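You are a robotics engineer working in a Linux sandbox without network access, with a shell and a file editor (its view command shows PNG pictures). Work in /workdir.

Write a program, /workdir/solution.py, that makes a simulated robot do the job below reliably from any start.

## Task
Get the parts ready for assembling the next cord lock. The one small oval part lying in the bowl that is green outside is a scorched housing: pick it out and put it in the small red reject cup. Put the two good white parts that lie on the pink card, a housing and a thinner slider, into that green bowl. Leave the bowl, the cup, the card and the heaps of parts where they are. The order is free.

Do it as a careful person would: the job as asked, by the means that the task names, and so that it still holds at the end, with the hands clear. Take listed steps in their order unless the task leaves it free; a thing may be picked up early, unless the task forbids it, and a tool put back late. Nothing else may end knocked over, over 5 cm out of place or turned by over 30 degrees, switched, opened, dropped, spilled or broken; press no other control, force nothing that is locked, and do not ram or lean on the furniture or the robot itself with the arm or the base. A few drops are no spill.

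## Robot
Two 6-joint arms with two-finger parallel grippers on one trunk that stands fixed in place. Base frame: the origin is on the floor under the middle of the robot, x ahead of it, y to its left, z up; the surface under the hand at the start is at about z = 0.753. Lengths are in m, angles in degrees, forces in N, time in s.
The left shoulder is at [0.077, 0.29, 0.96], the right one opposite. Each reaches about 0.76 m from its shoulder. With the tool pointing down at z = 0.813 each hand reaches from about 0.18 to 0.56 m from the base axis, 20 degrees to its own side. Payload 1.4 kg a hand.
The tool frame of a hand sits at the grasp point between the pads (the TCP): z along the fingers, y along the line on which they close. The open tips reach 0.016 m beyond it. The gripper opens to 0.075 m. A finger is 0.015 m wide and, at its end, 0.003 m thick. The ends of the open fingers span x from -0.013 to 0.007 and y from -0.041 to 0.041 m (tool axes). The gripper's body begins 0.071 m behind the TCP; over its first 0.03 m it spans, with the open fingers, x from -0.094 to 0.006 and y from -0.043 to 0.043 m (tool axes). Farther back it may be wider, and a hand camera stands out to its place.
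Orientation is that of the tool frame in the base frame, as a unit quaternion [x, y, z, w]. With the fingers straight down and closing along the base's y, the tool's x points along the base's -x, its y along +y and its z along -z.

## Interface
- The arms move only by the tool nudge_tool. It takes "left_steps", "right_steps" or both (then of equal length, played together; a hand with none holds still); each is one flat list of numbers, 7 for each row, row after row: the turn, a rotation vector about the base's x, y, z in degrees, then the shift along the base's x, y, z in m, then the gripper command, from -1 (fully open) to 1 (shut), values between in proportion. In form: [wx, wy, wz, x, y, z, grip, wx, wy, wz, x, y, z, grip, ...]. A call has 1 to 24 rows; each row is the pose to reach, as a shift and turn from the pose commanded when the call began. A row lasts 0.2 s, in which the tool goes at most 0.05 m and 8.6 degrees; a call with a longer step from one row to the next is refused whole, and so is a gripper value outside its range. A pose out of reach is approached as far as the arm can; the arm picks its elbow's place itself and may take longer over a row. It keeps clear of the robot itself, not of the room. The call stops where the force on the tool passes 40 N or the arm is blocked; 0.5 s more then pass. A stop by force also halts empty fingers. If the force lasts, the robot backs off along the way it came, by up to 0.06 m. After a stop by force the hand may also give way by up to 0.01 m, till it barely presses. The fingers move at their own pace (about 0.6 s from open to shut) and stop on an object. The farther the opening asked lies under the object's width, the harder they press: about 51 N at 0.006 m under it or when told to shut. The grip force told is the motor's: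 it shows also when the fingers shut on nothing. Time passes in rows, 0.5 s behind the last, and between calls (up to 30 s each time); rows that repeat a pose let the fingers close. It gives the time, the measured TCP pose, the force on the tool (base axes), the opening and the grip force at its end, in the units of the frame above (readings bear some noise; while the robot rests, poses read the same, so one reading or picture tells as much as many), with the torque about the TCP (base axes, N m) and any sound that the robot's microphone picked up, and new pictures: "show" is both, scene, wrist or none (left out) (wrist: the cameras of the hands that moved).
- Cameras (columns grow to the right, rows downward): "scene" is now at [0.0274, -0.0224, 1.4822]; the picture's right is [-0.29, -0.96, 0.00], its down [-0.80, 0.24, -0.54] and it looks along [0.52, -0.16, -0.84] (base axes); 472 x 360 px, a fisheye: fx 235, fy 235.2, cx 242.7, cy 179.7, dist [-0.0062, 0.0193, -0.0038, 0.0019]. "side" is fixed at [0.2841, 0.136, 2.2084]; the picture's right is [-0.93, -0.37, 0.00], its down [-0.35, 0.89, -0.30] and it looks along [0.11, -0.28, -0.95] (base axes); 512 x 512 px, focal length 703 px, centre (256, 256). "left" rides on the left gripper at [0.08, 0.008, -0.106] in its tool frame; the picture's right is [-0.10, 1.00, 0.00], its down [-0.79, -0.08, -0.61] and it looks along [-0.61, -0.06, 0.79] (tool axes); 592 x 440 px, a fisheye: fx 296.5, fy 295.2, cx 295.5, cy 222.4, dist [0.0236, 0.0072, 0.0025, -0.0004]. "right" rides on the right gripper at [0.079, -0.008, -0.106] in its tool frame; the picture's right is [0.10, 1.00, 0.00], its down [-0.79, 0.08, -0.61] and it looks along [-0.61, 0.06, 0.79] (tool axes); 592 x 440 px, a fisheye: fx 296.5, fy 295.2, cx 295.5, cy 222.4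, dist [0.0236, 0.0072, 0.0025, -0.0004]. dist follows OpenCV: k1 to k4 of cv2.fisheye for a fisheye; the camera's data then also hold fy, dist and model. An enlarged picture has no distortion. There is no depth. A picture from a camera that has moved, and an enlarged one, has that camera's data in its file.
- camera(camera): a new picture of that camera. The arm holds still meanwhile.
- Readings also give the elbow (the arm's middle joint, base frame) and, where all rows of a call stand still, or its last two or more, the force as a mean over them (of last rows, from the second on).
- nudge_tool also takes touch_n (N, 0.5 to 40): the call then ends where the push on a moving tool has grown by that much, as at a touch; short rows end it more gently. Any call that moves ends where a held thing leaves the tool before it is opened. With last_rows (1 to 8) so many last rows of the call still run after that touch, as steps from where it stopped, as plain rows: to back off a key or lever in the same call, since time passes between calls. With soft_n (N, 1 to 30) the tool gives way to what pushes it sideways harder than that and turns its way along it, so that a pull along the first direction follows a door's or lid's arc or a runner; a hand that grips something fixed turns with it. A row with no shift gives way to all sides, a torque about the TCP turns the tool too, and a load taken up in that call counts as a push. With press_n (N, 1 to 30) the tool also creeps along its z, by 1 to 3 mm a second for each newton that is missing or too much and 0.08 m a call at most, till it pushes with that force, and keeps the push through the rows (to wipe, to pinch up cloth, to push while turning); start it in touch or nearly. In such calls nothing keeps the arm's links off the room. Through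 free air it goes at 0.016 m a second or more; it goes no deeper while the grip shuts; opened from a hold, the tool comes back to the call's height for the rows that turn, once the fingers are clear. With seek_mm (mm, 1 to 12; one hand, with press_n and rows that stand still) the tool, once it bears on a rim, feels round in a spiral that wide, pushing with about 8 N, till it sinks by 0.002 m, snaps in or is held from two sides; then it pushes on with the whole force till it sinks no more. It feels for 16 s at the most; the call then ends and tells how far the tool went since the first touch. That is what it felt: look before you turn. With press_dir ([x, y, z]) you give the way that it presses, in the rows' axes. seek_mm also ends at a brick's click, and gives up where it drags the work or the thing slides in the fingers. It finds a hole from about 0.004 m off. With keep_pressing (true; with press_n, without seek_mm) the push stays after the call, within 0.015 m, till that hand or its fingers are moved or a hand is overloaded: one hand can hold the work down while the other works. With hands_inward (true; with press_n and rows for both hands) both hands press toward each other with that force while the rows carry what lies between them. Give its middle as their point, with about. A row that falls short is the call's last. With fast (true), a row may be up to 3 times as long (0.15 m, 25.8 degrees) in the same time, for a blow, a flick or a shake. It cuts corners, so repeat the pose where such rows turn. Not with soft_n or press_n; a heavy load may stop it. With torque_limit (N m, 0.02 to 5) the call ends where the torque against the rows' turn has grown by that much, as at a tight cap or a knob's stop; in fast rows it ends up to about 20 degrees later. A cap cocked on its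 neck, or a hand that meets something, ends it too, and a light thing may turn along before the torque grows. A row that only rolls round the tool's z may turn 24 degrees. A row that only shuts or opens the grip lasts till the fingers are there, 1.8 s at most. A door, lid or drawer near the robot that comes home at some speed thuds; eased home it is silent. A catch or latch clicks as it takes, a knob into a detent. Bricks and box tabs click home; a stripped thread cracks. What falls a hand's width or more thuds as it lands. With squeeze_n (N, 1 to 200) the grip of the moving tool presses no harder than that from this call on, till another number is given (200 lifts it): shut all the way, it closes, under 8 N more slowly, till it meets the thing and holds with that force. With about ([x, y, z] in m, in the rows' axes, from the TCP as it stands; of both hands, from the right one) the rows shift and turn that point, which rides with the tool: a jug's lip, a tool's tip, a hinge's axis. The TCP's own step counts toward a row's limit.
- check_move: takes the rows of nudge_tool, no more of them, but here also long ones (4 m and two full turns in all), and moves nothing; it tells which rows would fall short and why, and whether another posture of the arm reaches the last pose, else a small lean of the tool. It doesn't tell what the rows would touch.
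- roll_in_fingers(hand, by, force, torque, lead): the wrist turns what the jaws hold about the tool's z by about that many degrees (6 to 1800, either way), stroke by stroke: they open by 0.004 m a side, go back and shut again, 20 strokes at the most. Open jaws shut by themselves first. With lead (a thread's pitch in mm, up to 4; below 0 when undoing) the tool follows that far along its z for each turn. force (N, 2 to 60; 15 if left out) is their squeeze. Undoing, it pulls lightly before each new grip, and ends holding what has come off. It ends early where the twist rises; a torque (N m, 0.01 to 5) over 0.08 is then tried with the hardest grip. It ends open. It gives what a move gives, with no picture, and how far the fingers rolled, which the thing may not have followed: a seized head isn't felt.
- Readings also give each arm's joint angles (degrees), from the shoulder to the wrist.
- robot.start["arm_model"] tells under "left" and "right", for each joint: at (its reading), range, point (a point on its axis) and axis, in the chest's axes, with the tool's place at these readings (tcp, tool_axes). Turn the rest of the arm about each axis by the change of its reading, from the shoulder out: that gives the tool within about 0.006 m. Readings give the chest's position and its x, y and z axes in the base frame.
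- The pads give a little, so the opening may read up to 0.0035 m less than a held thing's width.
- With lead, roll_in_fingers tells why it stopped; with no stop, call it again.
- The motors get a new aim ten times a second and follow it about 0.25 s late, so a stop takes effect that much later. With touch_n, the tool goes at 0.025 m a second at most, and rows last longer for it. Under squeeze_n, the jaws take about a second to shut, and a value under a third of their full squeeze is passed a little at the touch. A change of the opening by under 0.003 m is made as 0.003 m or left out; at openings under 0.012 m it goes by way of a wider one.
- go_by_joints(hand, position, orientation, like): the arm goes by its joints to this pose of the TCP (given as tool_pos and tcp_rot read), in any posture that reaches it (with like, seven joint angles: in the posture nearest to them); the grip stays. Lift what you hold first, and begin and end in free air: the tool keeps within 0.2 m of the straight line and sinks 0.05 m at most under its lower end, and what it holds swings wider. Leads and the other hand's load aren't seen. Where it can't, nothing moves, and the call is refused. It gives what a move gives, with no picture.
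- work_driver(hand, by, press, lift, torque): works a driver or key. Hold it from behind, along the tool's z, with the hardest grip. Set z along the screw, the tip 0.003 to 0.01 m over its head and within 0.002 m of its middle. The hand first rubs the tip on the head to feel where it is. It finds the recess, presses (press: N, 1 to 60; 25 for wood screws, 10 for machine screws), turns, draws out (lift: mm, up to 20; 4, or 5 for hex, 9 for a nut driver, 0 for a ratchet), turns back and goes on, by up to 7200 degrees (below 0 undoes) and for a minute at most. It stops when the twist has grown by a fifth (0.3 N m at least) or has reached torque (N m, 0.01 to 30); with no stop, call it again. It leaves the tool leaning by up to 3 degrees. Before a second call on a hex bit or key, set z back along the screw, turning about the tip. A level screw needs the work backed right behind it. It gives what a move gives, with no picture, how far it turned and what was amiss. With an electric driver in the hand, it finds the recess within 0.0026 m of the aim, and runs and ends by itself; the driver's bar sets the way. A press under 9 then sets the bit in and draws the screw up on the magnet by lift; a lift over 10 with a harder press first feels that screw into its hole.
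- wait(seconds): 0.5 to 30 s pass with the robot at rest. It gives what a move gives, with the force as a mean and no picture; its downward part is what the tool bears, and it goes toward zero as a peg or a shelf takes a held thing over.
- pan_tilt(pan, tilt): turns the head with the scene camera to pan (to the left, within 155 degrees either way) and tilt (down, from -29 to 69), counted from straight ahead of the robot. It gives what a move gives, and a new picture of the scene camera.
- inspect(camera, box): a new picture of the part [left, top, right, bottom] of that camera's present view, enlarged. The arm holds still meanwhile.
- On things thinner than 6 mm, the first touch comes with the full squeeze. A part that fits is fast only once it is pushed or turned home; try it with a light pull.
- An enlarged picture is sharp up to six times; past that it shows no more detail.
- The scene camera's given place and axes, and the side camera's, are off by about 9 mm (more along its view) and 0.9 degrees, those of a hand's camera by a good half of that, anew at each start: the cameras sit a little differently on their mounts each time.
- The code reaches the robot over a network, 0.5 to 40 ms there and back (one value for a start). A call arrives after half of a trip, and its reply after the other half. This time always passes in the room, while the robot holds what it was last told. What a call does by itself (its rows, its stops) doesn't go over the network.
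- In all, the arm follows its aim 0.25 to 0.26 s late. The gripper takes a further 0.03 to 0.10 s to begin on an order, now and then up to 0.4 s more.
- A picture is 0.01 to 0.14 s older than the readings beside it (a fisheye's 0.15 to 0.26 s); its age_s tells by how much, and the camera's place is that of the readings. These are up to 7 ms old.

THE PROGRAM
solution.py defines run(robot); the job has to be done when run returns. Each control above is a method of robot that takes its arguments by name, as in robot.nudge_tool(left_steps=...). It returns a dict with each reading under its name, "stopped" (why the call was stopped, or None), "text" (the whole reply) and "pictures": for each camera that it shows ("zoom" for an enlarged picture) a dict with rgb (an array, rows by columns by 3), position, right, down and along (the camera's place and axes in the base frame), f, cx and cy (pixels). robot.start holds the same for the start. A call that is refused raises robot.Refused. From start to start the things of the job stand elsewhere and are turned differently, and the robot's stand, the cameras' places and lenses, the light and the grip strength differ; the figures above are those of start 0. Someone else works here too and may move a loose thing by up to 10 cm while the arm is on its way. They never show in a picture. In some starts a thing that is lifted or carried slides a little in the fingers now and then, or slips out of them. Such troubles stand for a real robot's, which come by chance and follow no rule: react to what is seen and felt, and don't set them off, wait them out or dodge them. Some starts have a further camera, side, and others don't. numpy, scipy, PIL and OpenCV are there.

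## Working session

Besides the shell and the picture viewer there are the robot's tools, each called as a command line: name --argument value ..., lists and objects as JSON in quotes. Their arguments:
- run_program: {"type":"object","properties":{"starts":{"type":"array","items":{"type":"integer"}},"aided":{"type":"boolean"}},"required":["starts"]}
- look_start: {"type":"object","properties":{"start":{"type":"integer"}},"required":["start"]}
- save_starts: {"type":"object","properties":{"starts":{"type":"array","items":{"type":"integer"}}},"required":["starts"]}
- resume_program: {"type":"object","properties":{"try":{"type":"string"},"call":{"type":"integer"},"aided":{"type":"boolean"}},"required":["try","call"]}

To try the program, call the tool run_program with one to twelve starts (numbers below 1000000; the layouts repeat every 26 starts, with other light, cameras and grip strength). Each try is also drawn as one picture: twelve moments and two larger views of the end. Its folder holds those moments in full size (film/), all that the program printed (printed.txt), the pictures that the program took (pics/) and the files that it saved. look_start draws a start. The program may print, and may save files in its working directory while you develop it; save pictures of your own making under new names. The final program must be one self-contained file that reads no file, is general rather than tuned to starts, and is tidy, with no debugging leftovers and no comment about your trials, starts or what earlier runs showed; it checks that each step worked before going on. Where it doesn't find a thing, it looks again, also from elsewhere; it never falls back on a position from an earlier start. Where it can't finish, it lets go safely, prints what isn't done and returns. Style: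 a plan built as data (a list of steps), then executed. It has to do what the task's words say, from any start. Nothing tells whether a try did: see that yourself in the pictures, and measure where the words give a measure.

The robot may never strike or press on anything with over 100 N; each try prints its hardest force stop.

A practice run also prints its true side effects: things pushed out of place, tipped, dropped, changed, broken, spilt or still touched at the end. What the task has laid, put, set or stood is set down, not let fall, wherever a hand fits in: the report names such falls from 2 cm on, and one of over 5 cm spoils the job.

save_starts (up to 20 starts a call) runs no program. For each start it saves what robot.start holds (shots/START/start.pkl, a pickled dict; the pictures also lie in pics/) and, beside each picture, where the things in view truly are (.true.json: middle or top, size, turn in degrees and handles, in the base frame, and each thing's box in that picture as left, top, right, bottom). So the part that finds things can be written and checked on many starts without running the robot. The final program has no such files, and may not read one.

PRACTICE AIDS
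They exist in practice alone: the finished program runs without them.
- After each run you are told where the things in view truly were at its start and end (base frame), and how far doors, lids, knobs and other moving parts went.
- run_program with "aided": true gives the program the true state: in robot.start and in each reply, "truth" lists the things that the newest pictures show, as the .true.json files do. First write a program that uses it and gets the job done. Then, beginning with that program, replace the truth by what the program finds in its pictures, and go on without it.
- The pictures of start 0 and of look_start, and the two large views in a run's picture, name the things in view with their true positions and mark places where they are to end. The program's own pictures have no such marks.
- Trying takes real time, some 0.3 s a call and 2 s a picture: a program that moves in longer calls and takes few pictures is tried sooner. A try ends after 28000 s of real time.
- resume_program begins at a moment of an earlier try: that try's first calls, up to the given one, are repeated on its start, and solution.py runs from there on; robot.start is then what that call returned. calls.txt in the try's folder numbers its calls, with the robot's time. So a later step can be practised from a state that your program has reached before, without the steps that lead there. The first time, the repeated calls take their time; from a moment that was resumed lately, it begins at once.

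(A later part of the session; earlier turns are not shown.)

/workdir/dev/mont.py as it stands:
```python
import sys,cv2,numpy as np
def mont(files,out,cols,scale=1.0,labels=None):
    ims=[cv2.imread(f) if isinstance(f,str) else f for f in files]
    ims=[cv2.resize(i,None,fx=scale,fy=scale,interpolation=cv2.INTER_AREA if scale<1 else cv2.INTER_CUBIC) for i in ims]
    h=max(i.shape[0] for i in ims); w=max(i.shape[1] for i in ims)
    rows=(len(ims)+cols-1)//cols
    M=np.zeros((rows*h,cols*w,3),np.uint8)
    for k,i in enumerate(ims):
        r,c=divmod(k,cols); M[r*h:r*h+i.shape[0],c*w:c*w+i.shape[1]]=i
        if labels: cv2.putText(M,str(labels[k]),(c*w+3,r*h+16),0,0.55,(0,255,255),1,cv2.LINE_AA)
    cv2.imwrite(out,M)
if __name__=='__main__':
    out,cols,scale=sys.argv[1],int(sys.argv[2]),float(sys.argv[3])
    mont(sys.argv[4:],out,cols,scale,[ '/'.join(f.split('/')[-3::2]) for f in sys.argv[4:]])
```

```bash
cd /workdir; cat src/c_parts.py; cat dev/build.sh dev/devlog.py dev/rl.py
```

```text
# ---------------------------------------------------------------- finding the parts

FACE = 0.005        # height over the ground of the plane in which parts are matched
MATCH = 0.84        # least score of a part, of 2 for a perfect one


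def edge_field(top, blur):
    """Per cell: direction of the edge (as a doubled angle) and slope of the brightness."""
    slopes = np.stack([top.slopes(top.tones[..., 2], blur), 1.5 * top.slopes(top.tones[..., 0], 1.3 * blur)])
    x, y = slopes[..., 0], slopes[..., 1]
    window = np.ones((2 * int(0.0011 / top.step) + 1,) * 2, np.uint8)
    strongest = cv2.dilate((x * x + y * y).sum(axis=0), window) + 0.03 ** 2
    return np.stack([(x * x - y * y).sum(axis=0) / strongest, (2 * x * y).sum(axis=0) / strongest,
                     x[0] / np.sqrt(strongest), y[0] / np.sqrt(strongest)], axis=-1)


def slant(view, xy, z):
    """How far a point seems to shift in the plane z for each metre that it lies under it."""
    return (view.position[:2] - xy[:2]) / (view.position[2] - z)


def part_pattern(part, yaw, shift):
    """Offsets of 48 points on a part's silhouette and 12 on each hole, and the edge field due there."""
    rim = spin(oval(part), yaw)
    normal = unit(np.roll(rim, -1, axis=0) - np.roll(rim, 1, axis=0))[:, ::-1] * [1, -1]
    heights = np.where(normal @ shift > 0, 0.0012, part.height - 0.0008)
    ring = heading(np.linspace(0, 2 * np.pi, 12, endpoint=False))
    holes = [ring * HOLE_RADIUS + spin((side * HOLE_OFFSET, part.hole_shift), yaw) + (FACE - part.height) * shift
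             for side in (-1, 1)]
    on_rim = np.pad(heading(2 * np.arctan2(normal[:, 1], normal[:, 0])), ((0, 0), (0, 2))) / len(rim)
    on_hole = np.pad(ring, ((0, 0), (2, 0))) / (2 * len(ring))
    return np.vstack([rim + (FACE - heights)[:, None] * shift, *holes]), np.vstack([on_rim, on_hole, on_hole])


def part_guesses(view, around, reach, level, shapes):
    """Where the view looks most like one of the shapes (part, yaw): each part's best place there."""
    top = TopView(view, around, reach + 0.022, level + FACE, 0.0007)
    field, shift = edge_field(top, 0.0007), slant(view, around, level + FACE)
    scores = np.array([top.gather(field, *part_pattern(part, yaw, shift)) for part, yaw in shapes])
    best = scores.max(axis=0) * (np.linalg.norm(top.grid - around[:2], axis=-1) < reach)
    guesses = []
    for cell in top.peaks(best, 0.55, 0.012, 2 + int(reach / 0.02)):
        near = np.linalg.norm(top.grid - top.grid[cell], axis=-1) < 0.0045
        local = scores[:, near]
        guesses.append({shapes[i][0]: np.append(top.grid[near][local[i].argmax()], shapes[i][1])
                        for i in np.argsort(local.max(axis=1))})
    return guesses


def fit_part(view, part, guess, level):
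    """How well a part's rim and holes match near a guess, and its place (x, y, yaw)."""
    top = TopView(view, guess, 0.028, level + FACE, 0.00025)
    fields = [edge_field(top, blur) for blur in (0.0007, 0.00035)]
    shift = slant(view, guess, level + FACE)

    def match(place, field):
        offsets, weights = part_pattern(part, place[2], shift)
        cells = ((offsets + place[:2] - top.grid[0, 0]) / top.step).T[::-1]
        votes = sum(map_coordinates(field[..., i], cells, order=1) * weights[:, i] for i in range(4))
        return np.add.reduceat(votes, (0, 48, 60))

    fits = []
    for place in (guess, guess + np.append(spin((0, part.hole_shift), guess[2]), np.pi)):
        for field in fields:
            simplex = place + np.vstack([np.zeros(3), np.diag([0.0008, 0.0008, 6 * DEG])])
            place = minimize(lambda values: -match(values, field).sum(), place, method="Nelder-Mead",
                             options={"initial_simplex": simplex, "maxfev": 50}).x
        rim, *holes = match(place, fields[-1])
        fits.append((min(rim + 2 * min(holes), 6 * rim), place))
    return max(fits, key=lambda fit: fit[0])


def part_tones(view, part, place, level):
    """Tones of a part's upper face, how blotchy it is, and how much brighter than its ground."""

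    def sample(points, z):
        return view.tones_at(view.project(at_level(spin(points, place[2]) + place[:2], z)))

    face = np.vstack([oval(part, 72, inset) for inset in (0.0014, 0.002, 0.0026)])
    from_hole = np.hypot(np.abs(face[:, 0]) - HOLE_OFFSET, face[:, 1] - part.hole_shift)
    tones = sample(face[(np.abs(face[:, 0]) > 0.0035) & (from_hole > HOLE_RADIUS + 0.0014)], level + part.height)
    middle = np.median(tones, axis=0)
    blotch = np.subtract(*np.percentile(uniform_filter1d(tones[:, 2], 3), (90, 10)))
    return middle, blotch, middle[2] - np.median(sample(oval(part, 48, -0.007), level)[:, 2])


def ground(view, places, guess, level):
    """The vessel, if any, in which a guess made for that level lies, and the level that is there."""
    shift = slant(view, guess, level + FACE)
    for vessel in (vessel for vessel in VESSELS if vessel in places):
        if distance(guess[:2] + (TABLE + vessel.height - level - FACE) * shift, places[vessel]) < vessel.radius:
            off = distance(guess[:2] + (TABLE + vessel.floor - level) * shift, places[vessel])
            wall = np.interp(min(off, 0.65 * vessel.radius), *np.transpose(vessel.wall))
            return vessel, TABLE + max(vessel.floor, wall)
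    return None, GROUND


def find_parts(view, places, around, reach, level):
    """The parts that a view shows near a point, best match first."""
    shapes = [(HOUSING, yaw * DEG) for yaw in range(0, 180, 15)] + [(SLIDER, yaw * DEG) for yaw in range(0, 360, 18)]
    spots = []
    for guesses in part_guesses(view, around, reach, level, shapes):
        vessel, floor = ground(view, places, guesses[HOUSING], level)
        moved = np.append((floor - level) * slant(view, guesses[HOUSING], level + FACE), 0.0)
        score, place, part = max(((*fit_part(view, part, guess + moved, floor), part)
                                  for part, guess in guesses.items()), key=lambda fit: fit[0])
        tones, blotch, contrast = part_tones(view, part, place, floor)
        if score < MATCH or not -0.35 < tones[0] < 0.15:
            continue
        if blotch > (0.28 if part is HOUSING else 0.45):
            part = SCORCHED
        elif vessel is CUP and contrast < 0.22:
            part = REJECT
        spots.append(Spot(part, place[:2], place[2], floor, vessel, score))
    spots.sort(key=lambda spot: -spot.score)
    return [spot for i, spot in enumerate(spots) if all(distance(spot.xy, other.xy) > 0.013 for other in spots[:i])]


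def track_part(view, spot, reach):
    """The spot of a known part, measured again; None if the view doesn't show it."""
    shapes = [(spot.part, spot.yaw + swing * DEG) for swing in range(-20, 21, 10)]
    fits = [fit_part(view, spot.part, guesses[spot.part], spot.level)
            for guesses in part_guesses(view, spot.xy, reach, spot.level, shapes)]
    score, place = max(fits, key=lambda fit: fit[0], default=(0.0, None))
    return replace(spot, xy=place[:2], yaw=place[2], score=score) if score > MATCH else None


def find_apex(view, point, root):
    """The pixel where a dark finger ends against a bright ground, near the point; or None."""
    middle = view.project(point)
    ahead = unit(middle - view.project(root))
    per_metre = view.focal[0] / np.linalg.norm(point - view.position)
    rows, columns = np.indices(view.rgb.shape[:2])
    offsets = (np.stack([columns, rows], axis=-1) - middle) / per_metre
    window, along = np.linalg.norm(offsets, axis=-1) < 0.015, offsets @ ahead
    bright = np.log(cv2.GaussianBlur(view.rgb[..., 1], (0, 0), 1.0) + 4.0)
    low, high = np.percentile(bright[window], (2, 60))
    count, labels = cv2.connectedComponents((window & (bright < (low + 1.5 * high) / 2.5)).astype(np.uint8))
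    if count < 2 or high - low < 0.35:
        return None
    finger = labels == 1 + np.bincount(labels[along < -0.008], minlength=count)[1:].argmax()
    end = finger & (along > along[finger].max() - 0.0005)
    offset = offsets[end].mean(axis=0)
    if np.linalg.norm(offset) > 0.012 or np.ptp(offsets[end] @ (ahead[::-1] * [1, -1])) > 0.005:
        return None
    return middle + offset * per_metre
#!/bin/bash
# build.sh [dev]
cd /workdir
python - "$1" <<'P'
import glob,sys
s='\n\n\n'.join(open(f).read().strip('\n') for f in sorted(glob.glob('src/*.py')))+'\n'
if sys.argv[1]=='dev': s+=open('dev/devlog.py').read()
open('solution.py','w').write(s); compile(s,'solution.py','exec'); print(s.count('\n'),'lines')
P


# ===== DEV ONLY =====
import pickle, time, traceback
np.set_printoptions(precision=1, suppress=True, linewidth=200)
LOG, TXT, NOW = [], [], [0.0]
def note(*a):
    TXT.append('%3d %5.1f ' % (len(LOG) - 1, NOW[0]) + ' '.join(str(x) for x in a))
def slim(r):
    r = dict(r)
    if r.get('pictures'):
        r['pictures'] = {k: {**p, 'rgb': cv2.imencode('.png', np.ascontiguousarray(p['rgb']))[1]} for k, p in r['pictures'].items()}
    return r
class Proxy:
    def __init__(s, robot):
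        s.r, s.start, s.Refused = robot, robot.start, robot.Refused
        LOG.append(('start', {}, slim(robot.start), None))
    def __getattr__(s, name):
        def call(**k):
            r = getattr(s.r, name)(**k)
            NOW[0] = r.get('time_s', NOW[0])
            j = JOB[0]
            LOG.append((name, k, slim(r), dict(side=j.arm.side, tilt=j.arm.tilt.copy(), rise=j.arm.rise, mount=j.arm.mount.copy(), reply={k: v for k, v in j.arm.reply.items() if k not in ('pictures', 'truth')}, cal=j.arm.calibrated, lev=j.arm.levelled, cloth=j.cloth, places={t.name: p for t, p in j.places.items()})))
            return r
        return call
JOB = [None]
def wrap(cls, name, before=None, after=None):
    f = getattr(cls, name)
    def g(self, *a, **k):
        state = before(self, *a, **k) if before else None
        try:
            out = f(self, *a, **k)
        except (Mishap, GiveUp) as e:
            if not getattr(e, 'noted', 0): note('!!', name, e); e.noted = 1
            raise
        if after: after(self, out, state, *a, **k)
        return out
    setattr(cls, name, g)
mm = lambda v: np.round(np.asarray(v) * 1000, 1)
def sp(s): return f'{s.part.name[:8]}@{mm(s.xy)} {s.yaw / DEG % 180:.0f} {s.vessel.name[-4:] if s.vessel else "-"} {s.score:.2f}'
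def st(s): return s and f'{s.arm.side} yaw {(s.yaw / DEG + 180) % 360 - 180:.0f} lean {s.lean / DEG:.0f} op {s.opening * 1000:.0f} off {mm(s.offset)} cost {s.cost:.1f}'
wrap(Job, '__init__', after=lambda j, *a: JOB.__setitem__(0, j))
wrap(Job, 'look', after=lambda j, o, s, **k: note('look', j.arm.side, 'tilt', turn_vector(j.arm.tilt)[:2] / DEG, 'rise', mm(j.arm.rise), *[f'{t.name[-4:]}{mm(p[:2])}' for t, p in o.items()]))
wrap(Job, 'overlook', after=lambda j, o, s, *a: note('overlook', *[f'{t.name[-4:]}{mm(p[:2])}' for t, p in j.places.items()]))
wrap(Job, 'parts_near', after=lambda j, o, s, xy, reach, level: (note('parts', mm(xy), reach, '|', ' | '.join(map(sp, o))), LOG[-1][3].update(near=(xy, reach, level))))
wrap(Job, 'track', after=lambda j, o, s, spot: (note('track', 'LOST' if o is spot else sp(o)), LOG[-1][3].update(near=(spot.xy, 0.012, spot.level), track=(spot.part.name, spot.yaw))))
wrap(Job, 'plan_grasp', after=lambda j, o, s, *a: note('GRASP', st(o)))
wrap(Job, 'set_down', before=lambda j, stance, spot: note('RELEASE', st(stance)))
for n in ('pick_up', 'put_in', 'locate', 'visit', 'recover'): wrap(Job, n, before=lambda j, *a, n=n: note('--', n))
wrap(Arm, 'calibrate', after=lambda a, o, s: note('calibrate', a.side, a.calibrated, mm(a.mount)))
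wrap(Arm, 'nudge', before=lambda a, *x, **k: a.position, after=lambda a, o, p, shift, twist=(0, 0, 0), **k: note('   nudge', mm(shift), 'got', mm(a.position - p), 'tw', np.round(np.array(twist) / DEG, 1), 'tip z %.1f' % ((a.tip_height - TABLE) * 1000), 'F', a.reading('contact_force'), 'op %.1f' % (a.opening * 1000)))
wrap(Arm, 'travel', after=lambda a, o, s, pose: note('  travel', a.side, mm(pose[0]), 'miss', mm(a.miss(pose)[0]), a.reading('joint angles')))
wrap(Arm, 'touch_down', after=lambda a, o, s, pose: note('TOUCH miss', mm(a.miss(pose)[0]), np.round(a.miss(pose)[1] / DEG, 1)))
wrap(Arm, 'shut', after=lambda a, o, s: note('SHUT', mm(a.opening), a.reading('gripper_force')))
_run = run
def run(robot):
    t = time.time()
    try:
        _run(Proxy(robot))
    except Exception:
        TXT.append(traceback.format_exc()); print(TXT[-1][-900:])
    finally:
        print('robot s %.0f, calls %d, real s %.0f' % (NOW[0], len(LOG), time.time() - t))
        pickle.dump(LOG, open('log.pkl', 'wb')); open('notes.txt', 'w').write('\n'.join(TXT) + '\n')
"""replay helpers"""
import sys,pickle,glob,time; sys.path.insert(0,'/workdir/dev')
exec('\n\n'.join(open(f).read() for f in sorted(glob.glob('/workdir/src/*.py'))))
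from mont import mont
np.set_printoptions(precision=2,suppress=True,linewidth=200)
def fat(r):
    r=dict(r)
    if r.get('pictures'): r['pictures']={k:{**p,'rgb':cv2.imdecode(p['rgb'],1)} for k,p in r['pictures'].items()}
    return r
def load(d):
    if not d.startswith('runs'): d=glob.glob('/workdir/runs/'+d.replace('_','_start'))[0]
    return pickle.load(open(d+'/log.pkl','rb'))
class Rb: pass
def arm_at(L,i):
    s=L[i][3]; r=Rb(); r.start=fat(L[0][2]); a=Arm(r,s['side']); a.tilt,a.rise,a.mount,a.reply,a.calibrated,a.levelled=s['tilt'],s['rise'],s['mount'],s['reply'],s['cal'],s['lev']
    return a
def places_at(L,i): return {t:L[i][3]['places'][t.name] for t in LANDMARKS if t.name in L[i][3]['places']}
def view_at(L,i):
    pic=list(fat(L[i][2])['pictures'].values())[0]; v=arm_at(L,i).view(pic); v.cloth=L[i][3]['cloth']; return v
def img(L,i,mask=True):
    v=view_at(L,i); im=list(fat(L[i][2])['pictures'].values())[0]['rgb'][...,::-1].copy()
    if mask: im[cv2.Canny(v.clear*255,50,100)>0]=(0,255,0)
    return im,v
SH=[(HOUSING, yaw * DEG) for yaw in range(0, 180, 15)] + [(SLIDER, yaw * DEG) for yaw in range(0, 360, 18)]
def explain(L,i,least=0.6):
    im,v=img(L,i); xy,reach,level=L[i][3]['near']; P=places_at(L,i)
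    for G in part_guesses(v,xy,reach,level,SH):
        ves,fl=ground(v,P,G[HOUSING],level); mv=np.append((fl-level)*slant(v,G[HOUSING],level+FACE),0)
        F=sorted([(*fit_part(v,p,g+mv,fl),p) for p,g in G.items()],key=lambda f:-f[0]); sc,pl,part=F[0]; tone,blot,con=part_tones(v,part,pl,fl)
        if sc>least:
            print(i,f'{part.name[-7:]} {np.round(pl[:2]*1000,1)} {pl[2]/DEG%180:.0f} s{sc:.2f}/{F[1][0]:.2f} {tone} b{blot:.2f} c{con:.2f}',ves and ves.name)
            off,_=part_pattern(part,pl[2],slant(v,pl,fl+FACE))
            for p in v.project(at_level(off+pl[:2],fl+FACE)): cv2.circle(im,tuple(np.round(p).astype(int)),1,(0,0,255),-1)
    return im
if __name__=='__main__':
    L=load(sys.argv[1]); idx=[int(a) for a in sys.argv[2:]]
    mont([explain(L,i) if 'near' in L[i][3] else img(L,i)[0] for i in idx],'/workdir/dev/m1.png',3,0.9,idx)
```

```bash
cd /workdir; cat src/b_vision.py; head -150 runs/007_start0/notes.txt
```

```text
# ---------------------------------------------------------------- pictures

class View:
    """A picture with its camera's place and lens."""

    def __init__(self, picture):
        self.rgb = cv2.GaussianBlur(np.asarray(picture["rgb"], np.float32)[..., :3], (0, 0), 0.6)
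        self.position = np.array(picture["position"], float)
        axes = np.array([picture["right"], picture["down"], picture["along"]], float)
        self.axes = Rotation.from_matrix(axes.T).as_matrix()
        self.focal = np.array([picture["f"], picture.get("fy", picture["f"])], float)
        self.centre = np.array([picture["cx"], picture["cy"]], float)
        self.dist = np.array(picture["dist"]) if picture.get("model") == "fisheye" else None
        self.pivot = self.position
        self.clear = (cv2.blur(self.rgb.max(axis=2), (5, 5)) > 8).astype(np.uint8)
        self.clear = cv2.erode(self.clear, np.ones((5, 5), np.uint8), borderValue=0)
        self.cloth = np.zeros(3)

    def project(self, points):
        local = (np.asarray(points) - self.position) @ self.axes
        flat, depth = local[..., :2], local[..., 2:]
        if self.dist is None:
            return flat / np.maximum(depth, 1e-3) * self.focal + self.centre
        angle = np.arctan2(np.linalg.norm(flat, axis=-1, keepdims=True), depth)
        bent = angle * (1 + np.polyval([*self.dist[::-1], 0], np.minimum(angle, 1.6) ** 2))
        return unit(flat) * bent * self.focal + self.centre

    def corrected(self, error):
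        """The view after a tilt (about x and y, round its pivot) and a rise."""
        view, tilt = copy.copy(self), turn([error[0], error[1], 0.0])
        view.pivot = self.pivot + error[2] * UP
        view.position = view.pivot + tilt @ (self.position - self.pivot)
        view.axes = tilt @ self.axes
        return view

    def hide(self, points, margin):
        """Mark what the convex body of these points covers."""
        hull = cv2.convexHull(np.clip(self.project(points), -3000, 3000).astype(np.int32))
        cv2.fillPoly(self.clear, [hull], 0)
        cv2.polylines(self.clear, [hull], True, 0, 2 * margin)

    def sees(self, pixels):
        return map_coordinates(self.clear, [pixels[..., 1], pixels[..., 0]], order=0) > 0

    def tones(self, rgb):
        """Redness, blueness and brightness as logarithms, counted from the table cloth's."""
        red, green, blue = np.moveaxis(np.log(rgb + 4.0), -1, 0)
        return np.stack([red - green, blue - green, green], axis=-1) - self.cloth

    def tones_at(self, pixels):
        where = [pixels[..., 1], pixels[..., 0]]
        return self.tones(np.stack([map_coordinates(self.rgb[..., i], where, order=1, mode="nearest")
                                    for i in range(3)], axis=-1))

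    def balance(self, around):
        """Take the cloth's colour from the purple, darker part of the table round a point."""
        self.cloth = np.zeros(3)
        top = TopView(self, around, 0.2, TABLE, 0.005)
        tones = top.tones[top.valid]
        if len(tones) > 50:
            tones = tones[tones[:, 2] <= np.percentile(tones[:, 2], 70)]
            self.cloth = np.median(tones[tones[:, 1] >= np.percentile(tones[:, 1], 40)], axis=0)
        return self


class TopView:
    """A square of one level as seen from above; columns go along x, rows along y."""

    def __init__(self, view, middle, half, level, step):
        offsets = np.arange(-half, half + step / 2, step)
        self.step = step
        self.grid = np.stack(np.meshgrid(offsets, offsets), axis=-1) + np.asarray(middle)[:2]
        pixels = np.clip(view.project(at_level(self.grid, level)), -9999, 9999).astype(np.float32)
        self.valid = view.sees(pixels)
        rgb = view.rgb
        if self.valid.any():
            stride = np.median(np.minimum(*(np.linalg.norm(np.gradient(pixels, axis=i), axis=-1)
                                            for i in (0, 1)))[self.valid])
            if stride > 1.5:
                rgb = cv2.GaussianBlur(rgb, (0, 0), 0.35 * float(stride))
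        rgb = cv2.remap(rgb, pixels, None, cv2.INTER_LINEAR, borderMode=cv2.BORDER_REPLICATE)
        self.tones = view.tones(rgb).astype(np.float32)

    def slopes(self, image, blur):
        """Gradient of an image of this square, per millimetre."""
        smooth = cv2.GaussianBlur(image, (0, 0), max(blur / self.step, 0.5))
        along_y, along_x = np.gradient(smooth, self.step * 1000)
        return np.stack([along_x, along_y], axis=-1) * self.valid[..., None]

    def gather(self, field, offsets, weights):
        """For every cell, the weighted sum of the field's channels at offsets from it."""
        reach = int(np.abs(offsets).max() / self.step) + 2
        cells = offsets / self.step + reach
        corner = np.floor(cells).astype(int)
        kernel = np.zeros((2 * reach + 1, 2 * reach + 1, field.shape[2]), np.float32)
        for shift in ((0, 0), (0, 1), (1, 0), (1, 1)):
            share = np.prod(1 - np.abs(cells - corner - shift), axis=1, keepdims=True)
            np.add.at(kernel, (corner[:, 1] + shift[1], corner[:, 0] + shift[0]), share * weights)
        return sum(cv2.filter2D(np.ascontiguousarray(field[..., i], np.float32), -1,
                                np.ascontiguousarray(kernel[..., i]), borderType=cv2.BORDER_CONSTANT)
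                   for i in range(field.shape[2]))

    def peaks(self, score, least, apart, most):
        """Cells (row, column) of the highest separate peaks."""
        score, found = score.copy(), []
        while len(found) < most and score.max() > least:
            found.append(np.unravel_index(score.argmax(), score.shape))
            score[np.linalg.norm(self.grid - self.grid[found[-1]], axis=-1) < apart] = -1
        return found


def frame(view, points):
    """A square box in the view's picture round the points; None if they lie outside."""
    pixels, size = view.project(points), np.array(view.rgb.shape[1::-1])
    low, high = np.clip(pixels.min(axis=0), 0, size), np.clip(pixels.max(axis=0), 0, size)
    if (high - low).min() < 12:
        return None
    side = np.clip((high - low).max(), size[0] / 6, size[1])
    corner = np.clip((low + high - side) / 2, 0, size - side)
    return [int(value) for value in (*corner, *(corner + side))]


def whiteness(tones):
    """Brightness of the dimmer of red and green: low for the cloth and for both outsides."""
    return tones[..., 2] + np.minimum(tones[..., 0] + 0.1, 0)


def pinkness(tones):
    red, blue, bright = np.moveaxis(tones, -1, 0)
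    return (red > 0.15) & (red < 0.62) & (np.abs(blue) < 0.22) & (bright > 0.3)


# ---------------------------------------------------------------- finding the bowl, cup and card

def vessel_guesses(view, vessel, around, reach):
    """Places where a bright ring of the vessel's size shows at the height of its rim."""
    top = TopView(view, around, reach + vessel.radius, TABLE + vessel.height, 0.002)
    slopes = top.slopes(whiteness(top.tones), 0.002)
    field = slopes / (np.linalg.norm(slopes, axis=-1, keepdims=True) + 0.03)
    ring = heading(np.linspace(0, 2 * np.pi, 120, endpoint=False))
    score = np.max([top.gather(field, ring * vessel.radius * scale, -ring / len(ring))
                    for scale in (0.86, 0.93, 1.0, 1.07, 1.14)], axis=0)
    return [np.append(top.grid[cell], 0.0) for cell in top.peaks(score, 0.2, vessel.radius / 2, 5)]


def card_guesses(view, around, reach):
    """Places of the card that fit the largest pink patches."""
    top = TopView(view, around, reach + CARD.length / 2, TABLE + CARD.height, 0.0015)
    pink = (pinkness(top.tones) & top.valid).astype(np.uint8)
    pink = cv2.morphologyEx(pink, cv2.MORPH_OPEN, np.ones((3, 3), np.uint8))
    count, labels = cv2.connectedComponents(cv2.dilate(pink, np.ones((15, 15), np.uint8)))
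    patches = sorted((top.grid[(labels == i) & (pink > 0)] for i in range(1, count)), key=len)
    guesses = []
    for patch in patches[:-3:-1]:
        if len(patch) * top.step ** 2 < 0.15 * CARD.length * CARD.width:
            continue
        middle, size, angle = cv2.minAreaRect((patch * 1000).astype(np.float32))
        size, yaw = np.array(size) / 1000, angle * DEG
        options = [(yaw, size), (yaw + np.pi / 2, size[::-1])]
        for yaw, size in sorted(options, key=lambda option: -option[1][0]):
            slack = (np.array([CARD.length, CARD.width]) - size) / 2
            if slack.min() < -0.016:
                continue
            shifts = [(-s, s) if s > 0.008 else (0.0,) for s in slack]
            guesses += [np.append(np.array(middle) / 1000 + spin((a, b), yaw), yaw)
                        for a in shifts[0] for b in shifts[1]]
    return guesses


def trace_edges(view, thing, place, span):
    """Seek the thing's edge up to span (m) to both sides of its outline.

    Gives which points are in view, which have an edge, its pixels and the inward direction."""
    points, inward = outline(thing, place)
    pixels = view.project(points)
    along = unit(view.project(points + 0.001 * np.cross(UP, inward)) - pixels)
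    across = along[:, ::-1] * [1, -1]
    scale = np.sum((view.project(points + 0.001 * inward) - pixels) * across, axis=1)
    across *= np.sign(scale)[:, None]
    width = np.clip(np.abs(scale) * span * 1000, 2.5, 30)
    steps = np.arange(-np.ceil(width.max()) - 2, np.ceil(width.max()) + 2.25, 0.5)
    probes = pixels[:, None] + steps[:, None] * across[:, None]
    tones = view.tones_at(probes)
    value = np.exp(tones[..., 0] + tones[..., 2] if thing is CARD else whiteness(tones))
    rise = (value[:, 4:] - value[:, :-4]) * (np.abs(steps[2:-2]) <= width[:, None])
    rise *= view.sees(probes)[:, 2:-2]
    if thing is CARD:
        rise *= np.roll(pinkness(tones), -4, axis=1)[:, 2:-2]
    rows, best = np.arange(len(rise)), np.clip(rise.argmax(axis=1), 1, rise.shape[1] - 2)
    before, peak, after = (rise[rows, best + i] for i in (-1, 0, 1))
    offset = steps[2:-2][best] + np.clip((after - before) / (4 * (2 * peak - before - after) + 1e-6), -0.5, 0.5)
    seen = view.sees(pixels)
    return seen, seen & (peak > 0.22), pixels + offset[:, None] * across, across


def fit_landmarks(view, places, doubt, spans, error=(0.0, 0.0, 0.0)):
    """Fit the things' places, and the view's tilt and height, to the edges in the picture.

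    doubt tells how far tilt and height may be off.  Gives the view's error, the places and,
    for each thing, the shares of its outline that lie on an edge and that are in view."""
    things = list(places)
    start = np.concatenate([error] + [places[thing] for thing in things])
    scale = np.concatenate([doubt] + [(0.1, 0.1, 1.0)] * len(things))
    anchor = np.concatenate([np.zeros(3), start[3:]])

    def misses(values):
        moved = view.corrected(values[:3])
        return [np.sum((moved.project(outline(thing, place)[0][found]) - pixels[found]) * across[found], axis=1)
                for thing, place, (_, found, pixels, across) in zip(things, values[3:].reshape(-1, 3), edges)]

    def residuals(values):
        soft = max(0.5, span * 300)
        robust = [np.sign(m) * np.sqrt(np.log1p((m / soft) ** 2)) * soft / 1.2 for m in misses(values)]
        return np.concatenate(robust + [(values - anchor) / scale])

    values = start
    for span in spans:
        moved = view.corrected(values[:3])
        edges = [trace_edges(moved, thing, place, span)
                 for thing, place in zip(things, values[3:].reshape(-1, 3))]
        values = least_squares(residuals, values, x_scale=scale, max_nfev=8, ftol=1e-3).x
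    shares = {thing: (np.sum(np.abs(miss) < 1.2) / len(seen), seen.mean())
              for thing, miss, (seen, *_) in zip(things, misses(values), edges)}
    return values[:3], dict(zip(things, values[3:].reshape(-1, 3))), shares


def outside_colour(view, vessel, place):
    """How strongly the vessel's own colour shows on and just under its rim."""
    points, inward = outline(vessel, place)
    probes = np.stack([view.project(points - inward * out - UP * down)
                       for out, down in ((0.0005, 0), (0.0012, 0.002), (0.001, 0.005), (0, 0.009))], axis=1)
    strength = (view.tones_at(probes)[..., :2] @ np.array(vessel.hue)) * view.sees(probes)
    return np.percentile(strength.max(axis=1), 85)


def find_landmark(view, thing, around, reach, doubt, last=None):
    """The thing's place and the view's error that goes with it, or None."""

    def attempt(guess, spans):
        error, places, shares = fit_landmarks(view, {thing: guess}, doubt, spans)
        on_edge, in_view = shares[thing]
        if on_edge < 0.33 or on_edge < 0.55 * in_view or np.abs(error / doubt).max() > 4:
            return None
        if thing is not CARD and outside_colour(view.corrected(error), thing, places[thing]) < 0.45:
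            return None
        return places[thing], error, on_edge / in_view

    best = None if last is None else attempt(last, (0.008, 0.004, 0.002))
    if best and best[2] > 0.7:
        return best[:2]
    guesses = card_guesses(view, around, reach) if thing is CARD else vessel_guesses(view, thing, around, reach)
    for guess in guesses:
        found = attempt(guess, (0.012, 0.007, 0.004, 0.002))
        if found and (best is None or found[2] > best[2]):
            best = found
        if best and best[2] > 0.7:
            break
    return best and best[:2]


def find_landmarks(view, known, around, doubt):
    """The view's error and the places of those landmarks that it shows."""
    found = {}
    for thing in LANDMARKS:
        last = known.get(thing)
        middle, reach = (around, 0.32) if last is None else (last[:2], 0.14)
        result = find_landmark(view, thing, middle, reach, doubt, last)
        if result:
            found[thing] = result
    if not found:
        return np.zeros(3), {}
    error = np.mean([error for _, error in found.values()], axis=0)
    moved, places = view.corrected(error), {}
    for thing, (place, own_error) in found.items():
        own, middle = view.corrected(own_error), at_level(place[:2], TABLE + thing.height)
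        ray = moved.axes @ own.axes.T @ (middle - own.position)
        places[thing] = np.append((moved.position + ray * (middle[2] - moved.position[2]) / ray[2])[:2], place[2])
    error, places, _ = fit_landmarks(view, places, doubt, (0.005, 0.003, 0.002), error)
    return error, places


  1   2.6   travel right [ 250. -420. 1026.] miss [0.5 3.3 4. ] [-27.6  -0.6   0.   95.7  85.4  90.5 -27.3]
  2   5.4   travel left [ 250.  420. 1026.] miss [-3.5 -1.   0. ] [-26.8  -0.6   0.   94.8  85.7  90.4 -26.6]
  4   6.5 overlook card[533.1 -89.4] bowl[431.6  59.1]  cup[ 313.7 -116.3]
  4   6.5 -- locate
  4   6.5 -- visit
  7  13.6    nudge [ 2.3  0.1 -9.6] got [ 2.9  1.7 -8.5] tw [-0.6  0.6 -0.5] tip z 125.9 F [-4.7 -4.1  0.5] op 75.0
  7  13.6   travel right [414.2  42.2 891.8] miss [-0.6 -1.6 -1.1] [44.  58.6  0.  36.1 75.  89.8  0. ]
  8  13.6 look right tilt [2.2 2.6] rise -0.7 bowl[437.4  56.5] card[548.7 -84.8]
  9  13.6 parts [437.4  56.5] 0.035 | scorched@[437.1  56.3] 96 bowl 1.17
  9  13.6 -- pick_up
  9  13.6 GRASP right yaw 96 lean 15 op 30 off [0. 0.] cost 0.6
 10  16.1    nudge [0. 0. 0.] got [ 0.7  0.4 -1.9] tw [0. 0. 0.] tip z 122.4 F [-3.7 -4.6 -0.1] op 32.5
 12  18.7    nudge [ 1.2  1.1 12.6] got [ 2.5  1.8 14.8] tw [ 0.5 -1.3  0. ] tip z 82.1 F [ 4.8  4.7 -0.1] op 32.5
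 12  18.7   travel right [430.3  49.9 847. ] miss [-1.3 -0.7 -2.2] [44.4 55.   0.  53.  56.2 93.5  0.4]
 13  18.7 calibrate right True [1.9 2.2 0.1]
 14  20.0    nudge [0. 0. 0.] got [ 0.2 -0.1  0.1] tw [0. 0. 0.] tip z 82.1 F [ 3.1  2.  -0.1] op 29.4
 16  23.9    nudge [ 0.3 -2.3 -9.6] got [ 0.2 -1.9 -9.4] tw [-0.9  0.4  0.3] tip z 80.1 F [-3.7 -3.5  0. ] op 29.4
 16  23.9   travel right [437.4  53.8 847. ] miss [ 0.1 -0.4 -0.2] [ 44.2  61.2   0.   41.4  67.8  81.3 -51.5]
 17  23.9 look right tilt [1.6 2.8] rise -1.5 bowl[434.9  58.7]
 18  23.9 parts [437.1  56.3] 0.05 | scorched@[435.   58.4] 95 bowl 1.13
 18  23.9 GRASP right yaw 95 lean 15 op 30 off [0. 0.] cost 0.6
 18  23.9   travel right [435.2  55.9 847. ] miss [-2.1  1.7  0.6] [ 44.2  61.2   0.   41.4  67.8  81.3 -51.5]
 19  26.6    nudge [ -2.1   1.7 -55.4] got [ -0.2   2.4 -53.7] tw [ 0.4 -0.4 -1.3] tip z 25.7 F [0.1 0.  0.9] op 29.4
 20  26.6 parts [435.   58.4] 0.015 | scorched@[434.2  59.3] 97 bowl 1.02
 21  28.5    nudge [-2.7  0.1 -6. ] got [-2.6 -0.2 -4.5] tw [-0.2 -0.  -0.4] tip z 21.2 F [1.3 0.5 1.5] op 29.4
 22  29.8    nudge [-0.1  0.3 -6. ] got [-0.1 -0.6 -7.8] tw [-0.  -0.1 -0.3] tip z 13.4 F [ 0.5 -0.6  0. ] op 29.4
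 23  31.1    nudge [ 0.   0.9 -6. ] got [-0.4 -0.1 -3.5] tw [-0.2  0.   0.2] tip z 9.9 F [-2.4 -3.7  2.5] op 29.4
 24  32.5    nudge [ 0.  0. -6.] got [-0.1  0.  -0.3] tw [ 0. -0.  0.] tip z 9.6 F [-5.4 -5.5  3.3] op 29.4
 25  33.8    nudge [ 0.  0. -6.] got [ 0.   0.1 -0.2] tw [ 0. -0.  0.] tip z 9.4 F [-2.  -2.4  5.7] op 29.4
 25  33.8 TOUCH miss [ 0.5  0.9 -1.4] [ 0.1 -0.   0.2]
 26  33.8 parts [434.2  59.3] 0.012 | scorched@[433.9  58.9] 95 bowl 1.04
 27  36.2    nudge [0. 0. 0.] got [-0.6  0.9  0.1] tw [0. 0. 0.] tip z 8.1 F [-1.3 -1.4  5.1] op 16.0
 27  36.2 SHUT 16.0 19.1
 28  38.5    nudge [ 0.   0.  77.9] got [-2.7 -3.3 46.8] tw [0. 0. 0.] tip z 54.6 F [ 0.7 -0.3 -1. ] op 16.0
 29  40.1    nudge [ 0.   0.  31.4] got [ 2.1  1.5 34.9] tw [0. 0. 0.] tip z 89.6 F [ 2.3  2.  -0.6] op 16.0
 29  40.1 -- put_in
 30  43.5   travel right [ 307.8 -120.5  846.8] miss [ 1.7 -2.  -4.4] [ 38.4  13.2   0.  118.8  36.9  94.    1.5]
 31  43.5 look right tilt [2.9 2.1] rise 1.2 bowl[421.1  59.6]  cup[ 316.1 -123.1] card[530.9 -81.7]
 32  43.5 parts [ 316.1 -123.1] 0.028 | earlier @[ 329.  -125.7] 79  cup 1.13
 33  46.8   travel right [ 304.  -124.   846.8] miss [-2.7 -1.8 -5.1] [ 36.3  13.2   0.  119.3  37.9  98.8  30.6]
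 34  46.8 look right tilt [3.1 1.5] rise 2.3 bowl[419.4  58.3]  cup[ 314.9 -125.7]
 35  48.9    nudge [ -3.9  -4.5 -41.7] got [ -4.5  -5.9 -40.9] tw [-0.9  1.5 -0.1] tip z 45.2 F [-1.1  1.4  2. ] op 16.0
 36  50.2    nudge [  0.6   1.4 -22.3] got [  1.1   1.5 -21.9] tw [0.2 0.1 0.2] tip z 23.3 F [-0.5  0.6  1.4] op 16.0
 36  50.2 RELEASE right yaw 5 lean 10 op 24 off [-10.   -0.8] cost 0.6
 37  51.6    nudge [-0.5 -0.1 -6. ] got [ 0.2  0.4 -6. ] tw [ 0.2 -0.   0.2] tip z 17.4 F [-0.9  0.2  1.6] op 16.0
 38  52.9    nudge [-0.7 -0.5 -6. ] got [-1.2 -1.  -5. ] tw [-0.   0.1  0. ] tip z 12.4 F [-0.7  0.8  1.9] op 16.0
 39  54.3    nudge [ 0.5  0.5 -6. ] got [-0.3  0.  -1. ] tw [-0.   0.1  0. ] tip z 11.4 F [-1.4  0.3  6.3] op 16.0
 40  55.6    nudge [ 0.  0. -6.] got [ 0.2  0.  -0.7] tw [-0. -0.  0.] tip z 10.7 F [-2.9 -1.6 11.7] op 16.0
 40  55.6 TOUCH miss [ 0.6  0.5 -3.7] [-0. -0.  0.]
 41  56.9    nudge [0. 0. 0.] got [ 0.2 -0.3 -0.5] tw [0. 0. 0.] tip z 10.1 F [-3.3 -2.2 11.3] op 24.0
 42  59.3    nudge [ 0.   0.  75.9] got [-4.1 -3.4 57.7] tw [0. 0. 0.] tip z 67.7 F [-0.4  0.  -1.8] op 24.0
 43  60.6    nudge [ 0.   0.  18.3] got [ 1.4  0.9 17.9] tw [0. 0. 0.] tip z 85.6 F [ 0.7 -0.1 -1.4] op 24.0
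 43  60.6 -- locate
 43  60.6 -- visit
 44  62.9   travel right [ 314.9 -125.7  891. ] miss [-0.7 -0.  -5.5] [ 35.7  20.2   0.  100.5  59.1  93.2   2.2]
 45  62.9 look right tilt [2.7 1.4] rise 0.7  cup[ 313.4 -123.4] card[528.3 -78.9]
 46  62.9 parts [ 313.4 -123.4] 0.035 | earlier @[ 326.4 -125.3] 81  cup 1.17 | scorched@[ 304.9 -128.6] 7  cup 1.08
 46  62.9 -- locate
 46  62.9 -- visit
 47  66.2   travel right [506.4 -89.2 891.8] miss [ 1.2 -1.6 -4. ] [26.4 58.1  0.  36.6 74.9 92.8  0.4]
 48  66.2 look right tilt [3.2 1.7] rise 0.4 bowl[423.   46.2] card[534.4 -95.8]
 49  66.2 parts [534.4 -95.8] 0.06 | good hou@[531.4 -55.2] 94 - 1.55 | slider@[535.5 -95. ] 95 - 1.54
 49  66.2 -- pick_up
 49  66.2 GRASP right yaw 88 lean 20 op 30 off [0. 0.] cost 1.4
 50  69.6    nudge [0. 0. 0.] got [0.  0.1 0. ] tw [0. 0. 0.] tip z 128.4 F [-6.6 -2.8 -0.8] op 30.1
 51  72.8   travel right [531.3 -58.  847.1] miss [-2.6  2.3 -0.2] [ 26.7  64.9   0.   34.4  70.8  76.8 -60.1]
 52  72.8 look right tilt [2.2 2.3] rise -0.1 bowl[425.3  49.1] card[537.2 -91.2]
 53  72.8 parts [531.4 -55.2] 0.05 | good hou@[533.4 -50.8] 96 - 1.49 | slider@[537.7 -90.6] 97 - 1.26
 53  72.8 GRASP right yaw 90 lean 20 op 30 off [0. 0.] cost 1.4
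 54  75.3    nudge [-0.5  6.6  0.2] got [-1.   4.7 -6.7] tw [ 1.6 -0.3  2. ] tip z 73.0 F [-5.2 -2.9 -0.2] op 30.1
 54  75.3   travel right [533.4 -53.7 847.1] miss [0.5 1.9 6.9] [ 26.9  64.7   0.   36.4  69.   75.5 -61.7]
 55  77.1    nudge [  0.5   1.9 -56.1] got [  4.1   4.3 -44.3] tw [ 0.4 -0.3  0.1] tip z 28.6 F [-2.1 -1.   1.9] op 30.1
 56  78.2    nudge [ -3.6  -2.4 -11.8] got [ -5.3  -2.8 -16. ] tw [-0.5  0.6  0.1] tip z 12.8 F [-3.3 -1.3  0.8] op 30.1
 57  78.2 parts [533.4 -50.8] 0.015 | good hou@[533.6 -50.3] 97 - 1.23
 58  80.1    nudge [ 1.9  0.9 -6. ] got [-0.4 -0.3 -7.4] tw [-0.  0. -0.] tip z 5.2 F [-6.9 -3.8  0.5] op 30.1
 59  81.5    nudge [ 2.3  1.2 -6. ] got [ 1.3  0.7 -1.5] tw [ 0.1 -0.5 -0.1] tip z 3.7 F [-6.3 -3.6  1.5] op 30.1
 60  82.8    nudge [ 0.  0. -6.] got [-0.1  0.2 -0.2] tw [ 0. -0. -0.] tip z 3.5 F [-3.9 -2.   3.8] op 29.9
 60  82.8 TOUCH miss [ 1.1  0.3 -2.7] [ 0.1 -0.4  0. ]
 61  82.8 parts [533.6 -50.3] 0.012 | 
 61  82.8 !! pick_up the good housing isn't seen where it lay
 61  82.8 -- recover
 62  85.8    nudge [ 0.  0. 85.] got [-2.  -1.3 57.3] tw [0. 0. 0.] tip z 57.9 F [ 1.2  0.7 -2.4] op 30.1
 63  87.3    nudge [ 0.   0.  28.1] got [ 6.5  2.4 50. ] tw [0. 0. 0.] tip z 108.1 F [-3.8 -3.   1.5] op 30.1
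 63  87.3 -- locate
 65  91.9    nudge [ 3.6 -0.  15.3] got [ 2.3  0.  13.9] tw [-0.5 -1.6 -0.6] tip z 138.6 F [-0.1 -1.2 -1.3] op 30.1
 65  91.9   travel right [498.2 -69.  907. ] miss [ 1.3 -0.   1.4] [28.9 49.   0.  50.6 64.6 93.2  0.4]
 66  91.9 look right tilt [3.6 2. ] rise -0.1 bowl[424.6  49.3] card[535.4 -93.1]
 67  91.9 parts [533.6 -50.3] 0.06 | good hou@[532.6 -52.3] 94 - 1.59 | slider@[536.5 -92.2] 95 - 1.56
 67  91.9 -- pick_up
 67  91.9 GRASP right yaw 88 lean 20 op 30 off [0. 0.] cost 1.6
 69  98.2    nudge [ -0.4  -2.6 -12.8] got [ -2.1  -2.  -13.3] tw [-0.9  0.5  0.3] tip z 79.4 F [-4.8 -1.8  0. ] op 30.1
 69  98.2   travel right [532.5 -55.1 847.1] miss [ 1.7 -0.6  0.5] [ 27.3  65.1   0.   34.1  71.   76.3 -60.3]
 70  98.2 look right tilt [2.2 2.4] rise 0.3 bowl[427.5  47.9] card[538.8 -92.9]
 71  98.2 parts [532.6 -52.3] 0.05 | good hou@[535.3 -52.7] 95 - 1.49 | slider@[539.4 -92.5] 96 - 1.28
 71  98.2 GRASP right yaw 89 lean 20 op 30 off [0. 0.] cost 1.5
 71  98.2   travel right [535.3 -55.5 847.1] miss [ 4.5 -1.   0.1] [ 27.3  65.1   0.   34.1  71.   76.3 -60.3]
 72 101.4    nudge [  4.5  -1.  -62.9] got [  8.9   0.6 -58.3] tw [ 1.1 -0.6  0.6] tip z 21.3 F [-0.1  0.   0.9] op 30.1
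 73 102.6    nudge [-4.4 -1.6 -4.6] got [ -7.5  -3.1 -14.4] tw [0.4 0.8 0.5] tip z 7.0 F [-0.2  1.8  0.4] op 30.1
 74 103.7    nudge [3.1 1.5 9.8] got [2.6 0.9 7.9] tw [-0.  -0.8 -0.2] tip z 15.0 F [ 0.9  0.3 -0.6] op 30.1
 75 103.7 parts [535.3 -52.7] 0.015 | good hou@[534.8 -51.1] 96 - 1.27
 76 105.6    nudge [-0.1  2.1 -6. ] got [ 2.3  2.2 -2.4] tw [-0.1 -0.4 -0.2] tip z 12.6 F [ 2.4  1.2 -0.5] op 30.1
 77 106.9    nudge [-0. -0. -6.] got [-0.4 -0.7 -4.6] tw [-0.  0. -0.] tip z 8.0 F [2.2 1.4 0.3] op 30.1
 78 108.3    nudge [-2.   0.6 -6. ] got [-0.8  0.5 -3.8] tw [-0.3  0.4 -0.1] tip z 4.1 F [-2.  -1.5  0.6] op 30.1
 79 109.6    nudge [-1.2  0.1 -6. ] got [-0.5  0.8 -0.3] tw [-0.3  0.5 -0. ] tip z 3.9 F [-6.3 -4.5  1.6] op 30.1
 80 111.0    nudge [-0. -0. -6.] got [ 0.1 -0.2 -0.3] tw [-0.  0.  0.] tip z 3.6 F [-4.9 -2.5  3.3] op 30.1
 80 111.0 TOUCH miss [-0.8 -0.5 -2.7] [-0.2  0.3  0.2]
 81 111.0 parts [534.8 -51.1] 0.012 | 
 81 111.0 !! pick_up the good housing isn't seen where it lay
 81 111.0 -- recover
 82 113.9    nudge [ 0.  0. 85.] got [-4.6 -2.5 58.9] tw [0. 0. 0.] tip z 59.4 F [ 0.8 -0.2 -1.6] op 30.1
 83 115.5    nudge [ 0.   0.  26.6] got [ 4.7 -0.3 40.9] tw [0. 0. 0.] tip z 100.8 F [-2.1 -0.9  1.3] op 30.1
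 83 115.5 -- locate
 85 119.9    nudge [ 2.9  0.9 11.4] got [2.2 0.8 8.2] tw [ 0.4 -1.6 -0.3] tip z 136.8 F [ 0.3 -0.8 -2.8] op 30.1
 85 119.9   travel right [499.3 -69.7 907. ] miss [0.7 0.1 3.2] [28.7 49.7  0.  49.9 64.7 93.2  0.3]
 86 119.9 look right tilt [3.5 2.1] rise -0.6 bowl[424.2  49.3] card[535.1 -92.9]
 87 119.9 parts [534.8 -51.1] 0.06 | slider@[536.1 -92.2] 95 - 1.57 | good hou@[532.2 -52.3] 93 - 1.53
 87 119.9 -- pick_up
 87 119.9 GRASP right yaw 87 lean 20 op 30 off [0. 0.] cost 1.5
 89 126.3    nudge [ -0.2  -2.3 -15.5] got [ -0.4  -1.3 -13.4] tw [-1.5  0.5  0.7] tip z 82.0 F [-3.6 -1.5  1.8] op 30.1
 89 126.3   travel right [532.1 -55.1 847.1] miss [ 0.2 -1.  -2.1] [ 27.2  65.2   0.   33.3  71.3  76.1 -59.6]
 90 126.3 look right tilt [2.2 2.5] rise 0.1 bowl[427.7  47.7] card[538.9 -93.4]
 91 126.3 parts [532.2 -52.3] 0.05 | good hou@[535.4 -53. ] 95 - 1.50 | slider@[539.4 -92.8] 97 - 1.26
 91 126.3 GRASP right yaw 89 lean 20 op 30 off [0. 0.] cost 1.4
 91 126.3   travel right [535.3 -55.9 847.1] miss [ 3.4 -1.8 -2.8] [ 27.2  65.2   0.   33.3  71.3  76.1 -59.6]
 92 129.5    nudge [  3.4  -1.8 -65.8] got [  5.6   0.3 -65.1] tw [ 0.7 -0.6  1.2] tip z 17.6 F [-0.8  0.2  1.8] op 30.1
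 93 130.7    nudge [-2.2 -2.1 -0.7] got [ -5.7  -5.1 -13.2] tw [ 0.5  0.4 -0. ] tip z 4.3 F [2.3 0.9 0.5] op 30.1
 94 131.8    nudge [ 3.5  3.  12.5] got [3.  2.  9.7] tw [ 0.7 -0.7 -0. ] tip z 14.1 F [-0.2  0.9 -1.2] op 30.1
 95 131.8 parts [535.4 -53. ] 0.015 | good hou@[535.3 -51.4] 96 - 1.25
 96 133.6    nudge [ 0.4  2.6 -6. ] got [ 2.7  2.9 -0.7] tw [ 0.1 -0.3  0. ] tip z 13.3 F [3.  1.4 0.1] op 30.1
 97 135.0    nudge [-0. -0. -6.] got [ 0.8  0.4 -2.4] tw [-0.  0. -0.] tip z 10.9 F [ 1.4  0.3 -0.2] op 30.1
 98 136.3    nudge [-0. -0. -6.] got [ 0.7  0.2 -3.3] tw [-0.  0.  0.] tip z 7.5 F [0.6 0.  1.1] op 30.1
 99 137.7    nudge [-3.8 -0.9 -6. ] got [-3.6 -1.2 -4. ] tw [-0.4  1.1  0. ] tip z 3.7 F [-3.  -2.4  2.6] op 30.1
100 139.0    nudge [-0.  0. -6.] got [ 0.  -0.2 -0.1] tw [-0.  0.  0.] tip z 3.6 F [0.4 1.1 3.3] op 30.1
101 140.3    nudge [-0.  0. -6.] got [ 0.   0.1 -0.3] tw [-0.  0.  0.] tip z 3.3 F [1.4 0.9 5.2] op 30.1
101 140.3 TOUCH miss [-0.2  0.4 -2.4] [-0.2  0.2  0. ]
102 140.3 parts [535.3 -51.4] 0.012 | 
102 140.3 !! pick_up the good housing isn't seen where it lay
102 140.3 -- recover
103 143.3    nudge [ 0.  0. 85.] got [-4.1 -1.9 55.3] tw [0. 0. 0.] tip z 55.9 F [ 0.6  0.5 -1.9] op 30.1
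104 144.8    nudge [ 0.   0.  30.1] got [ 3.3  1.6 39.5] tw [0. 0. 0.] tip z 95.8 F [4.8 1.9 0.5] op 30.1
104 144.8 -- locate
105 148.0   travel right [499.8 -70.  907. ] miss [2.  1.8 4.1] [28.5 49.4  0.  50.6 64.6 92.8 -0.2]
106 148.0 look right tilt [3.5 2.1] rise -0.1 bowl[423.9  49.3] card[534.7 -93. ]
107 148.0 parts [535.3 -51.4] 0.06 | slider@[535.7 -92.3] 95 - 1.57 | good hou@[531.8 -52.5] 94 - 1.57
107 148.0 -- pick_up
107 148.0 GRASP right yaw 88 lean 20 op 30 off [0. 0.] cost 1.4
109 154.0    nudge [  0.1  -1.  -10.8] got [ 0.6 -0.1 -9.2] tw [-0.7  0.2  0.9] tip z 81.6 F [-6.4 -2.1 -0.2] op 30.1
109 154.0   travel right [531.7 -55.3 847.1] miss [-0.5 -0.9 -1.6] [ 27.2  64.7   0.   34.3  70.6  76.3 -60.1]
110 154.0 look right tilt [2.2 2.4] rise 0.1 bowl[427.6  47.8] card[538.8 -93.1]
111 154.0 parts [531.8 -52.5] 0.05 | good hou@[535.3 -52.7] 95 - 1.49 | slider@[539.4 -92.5] 97 - 1.27
```

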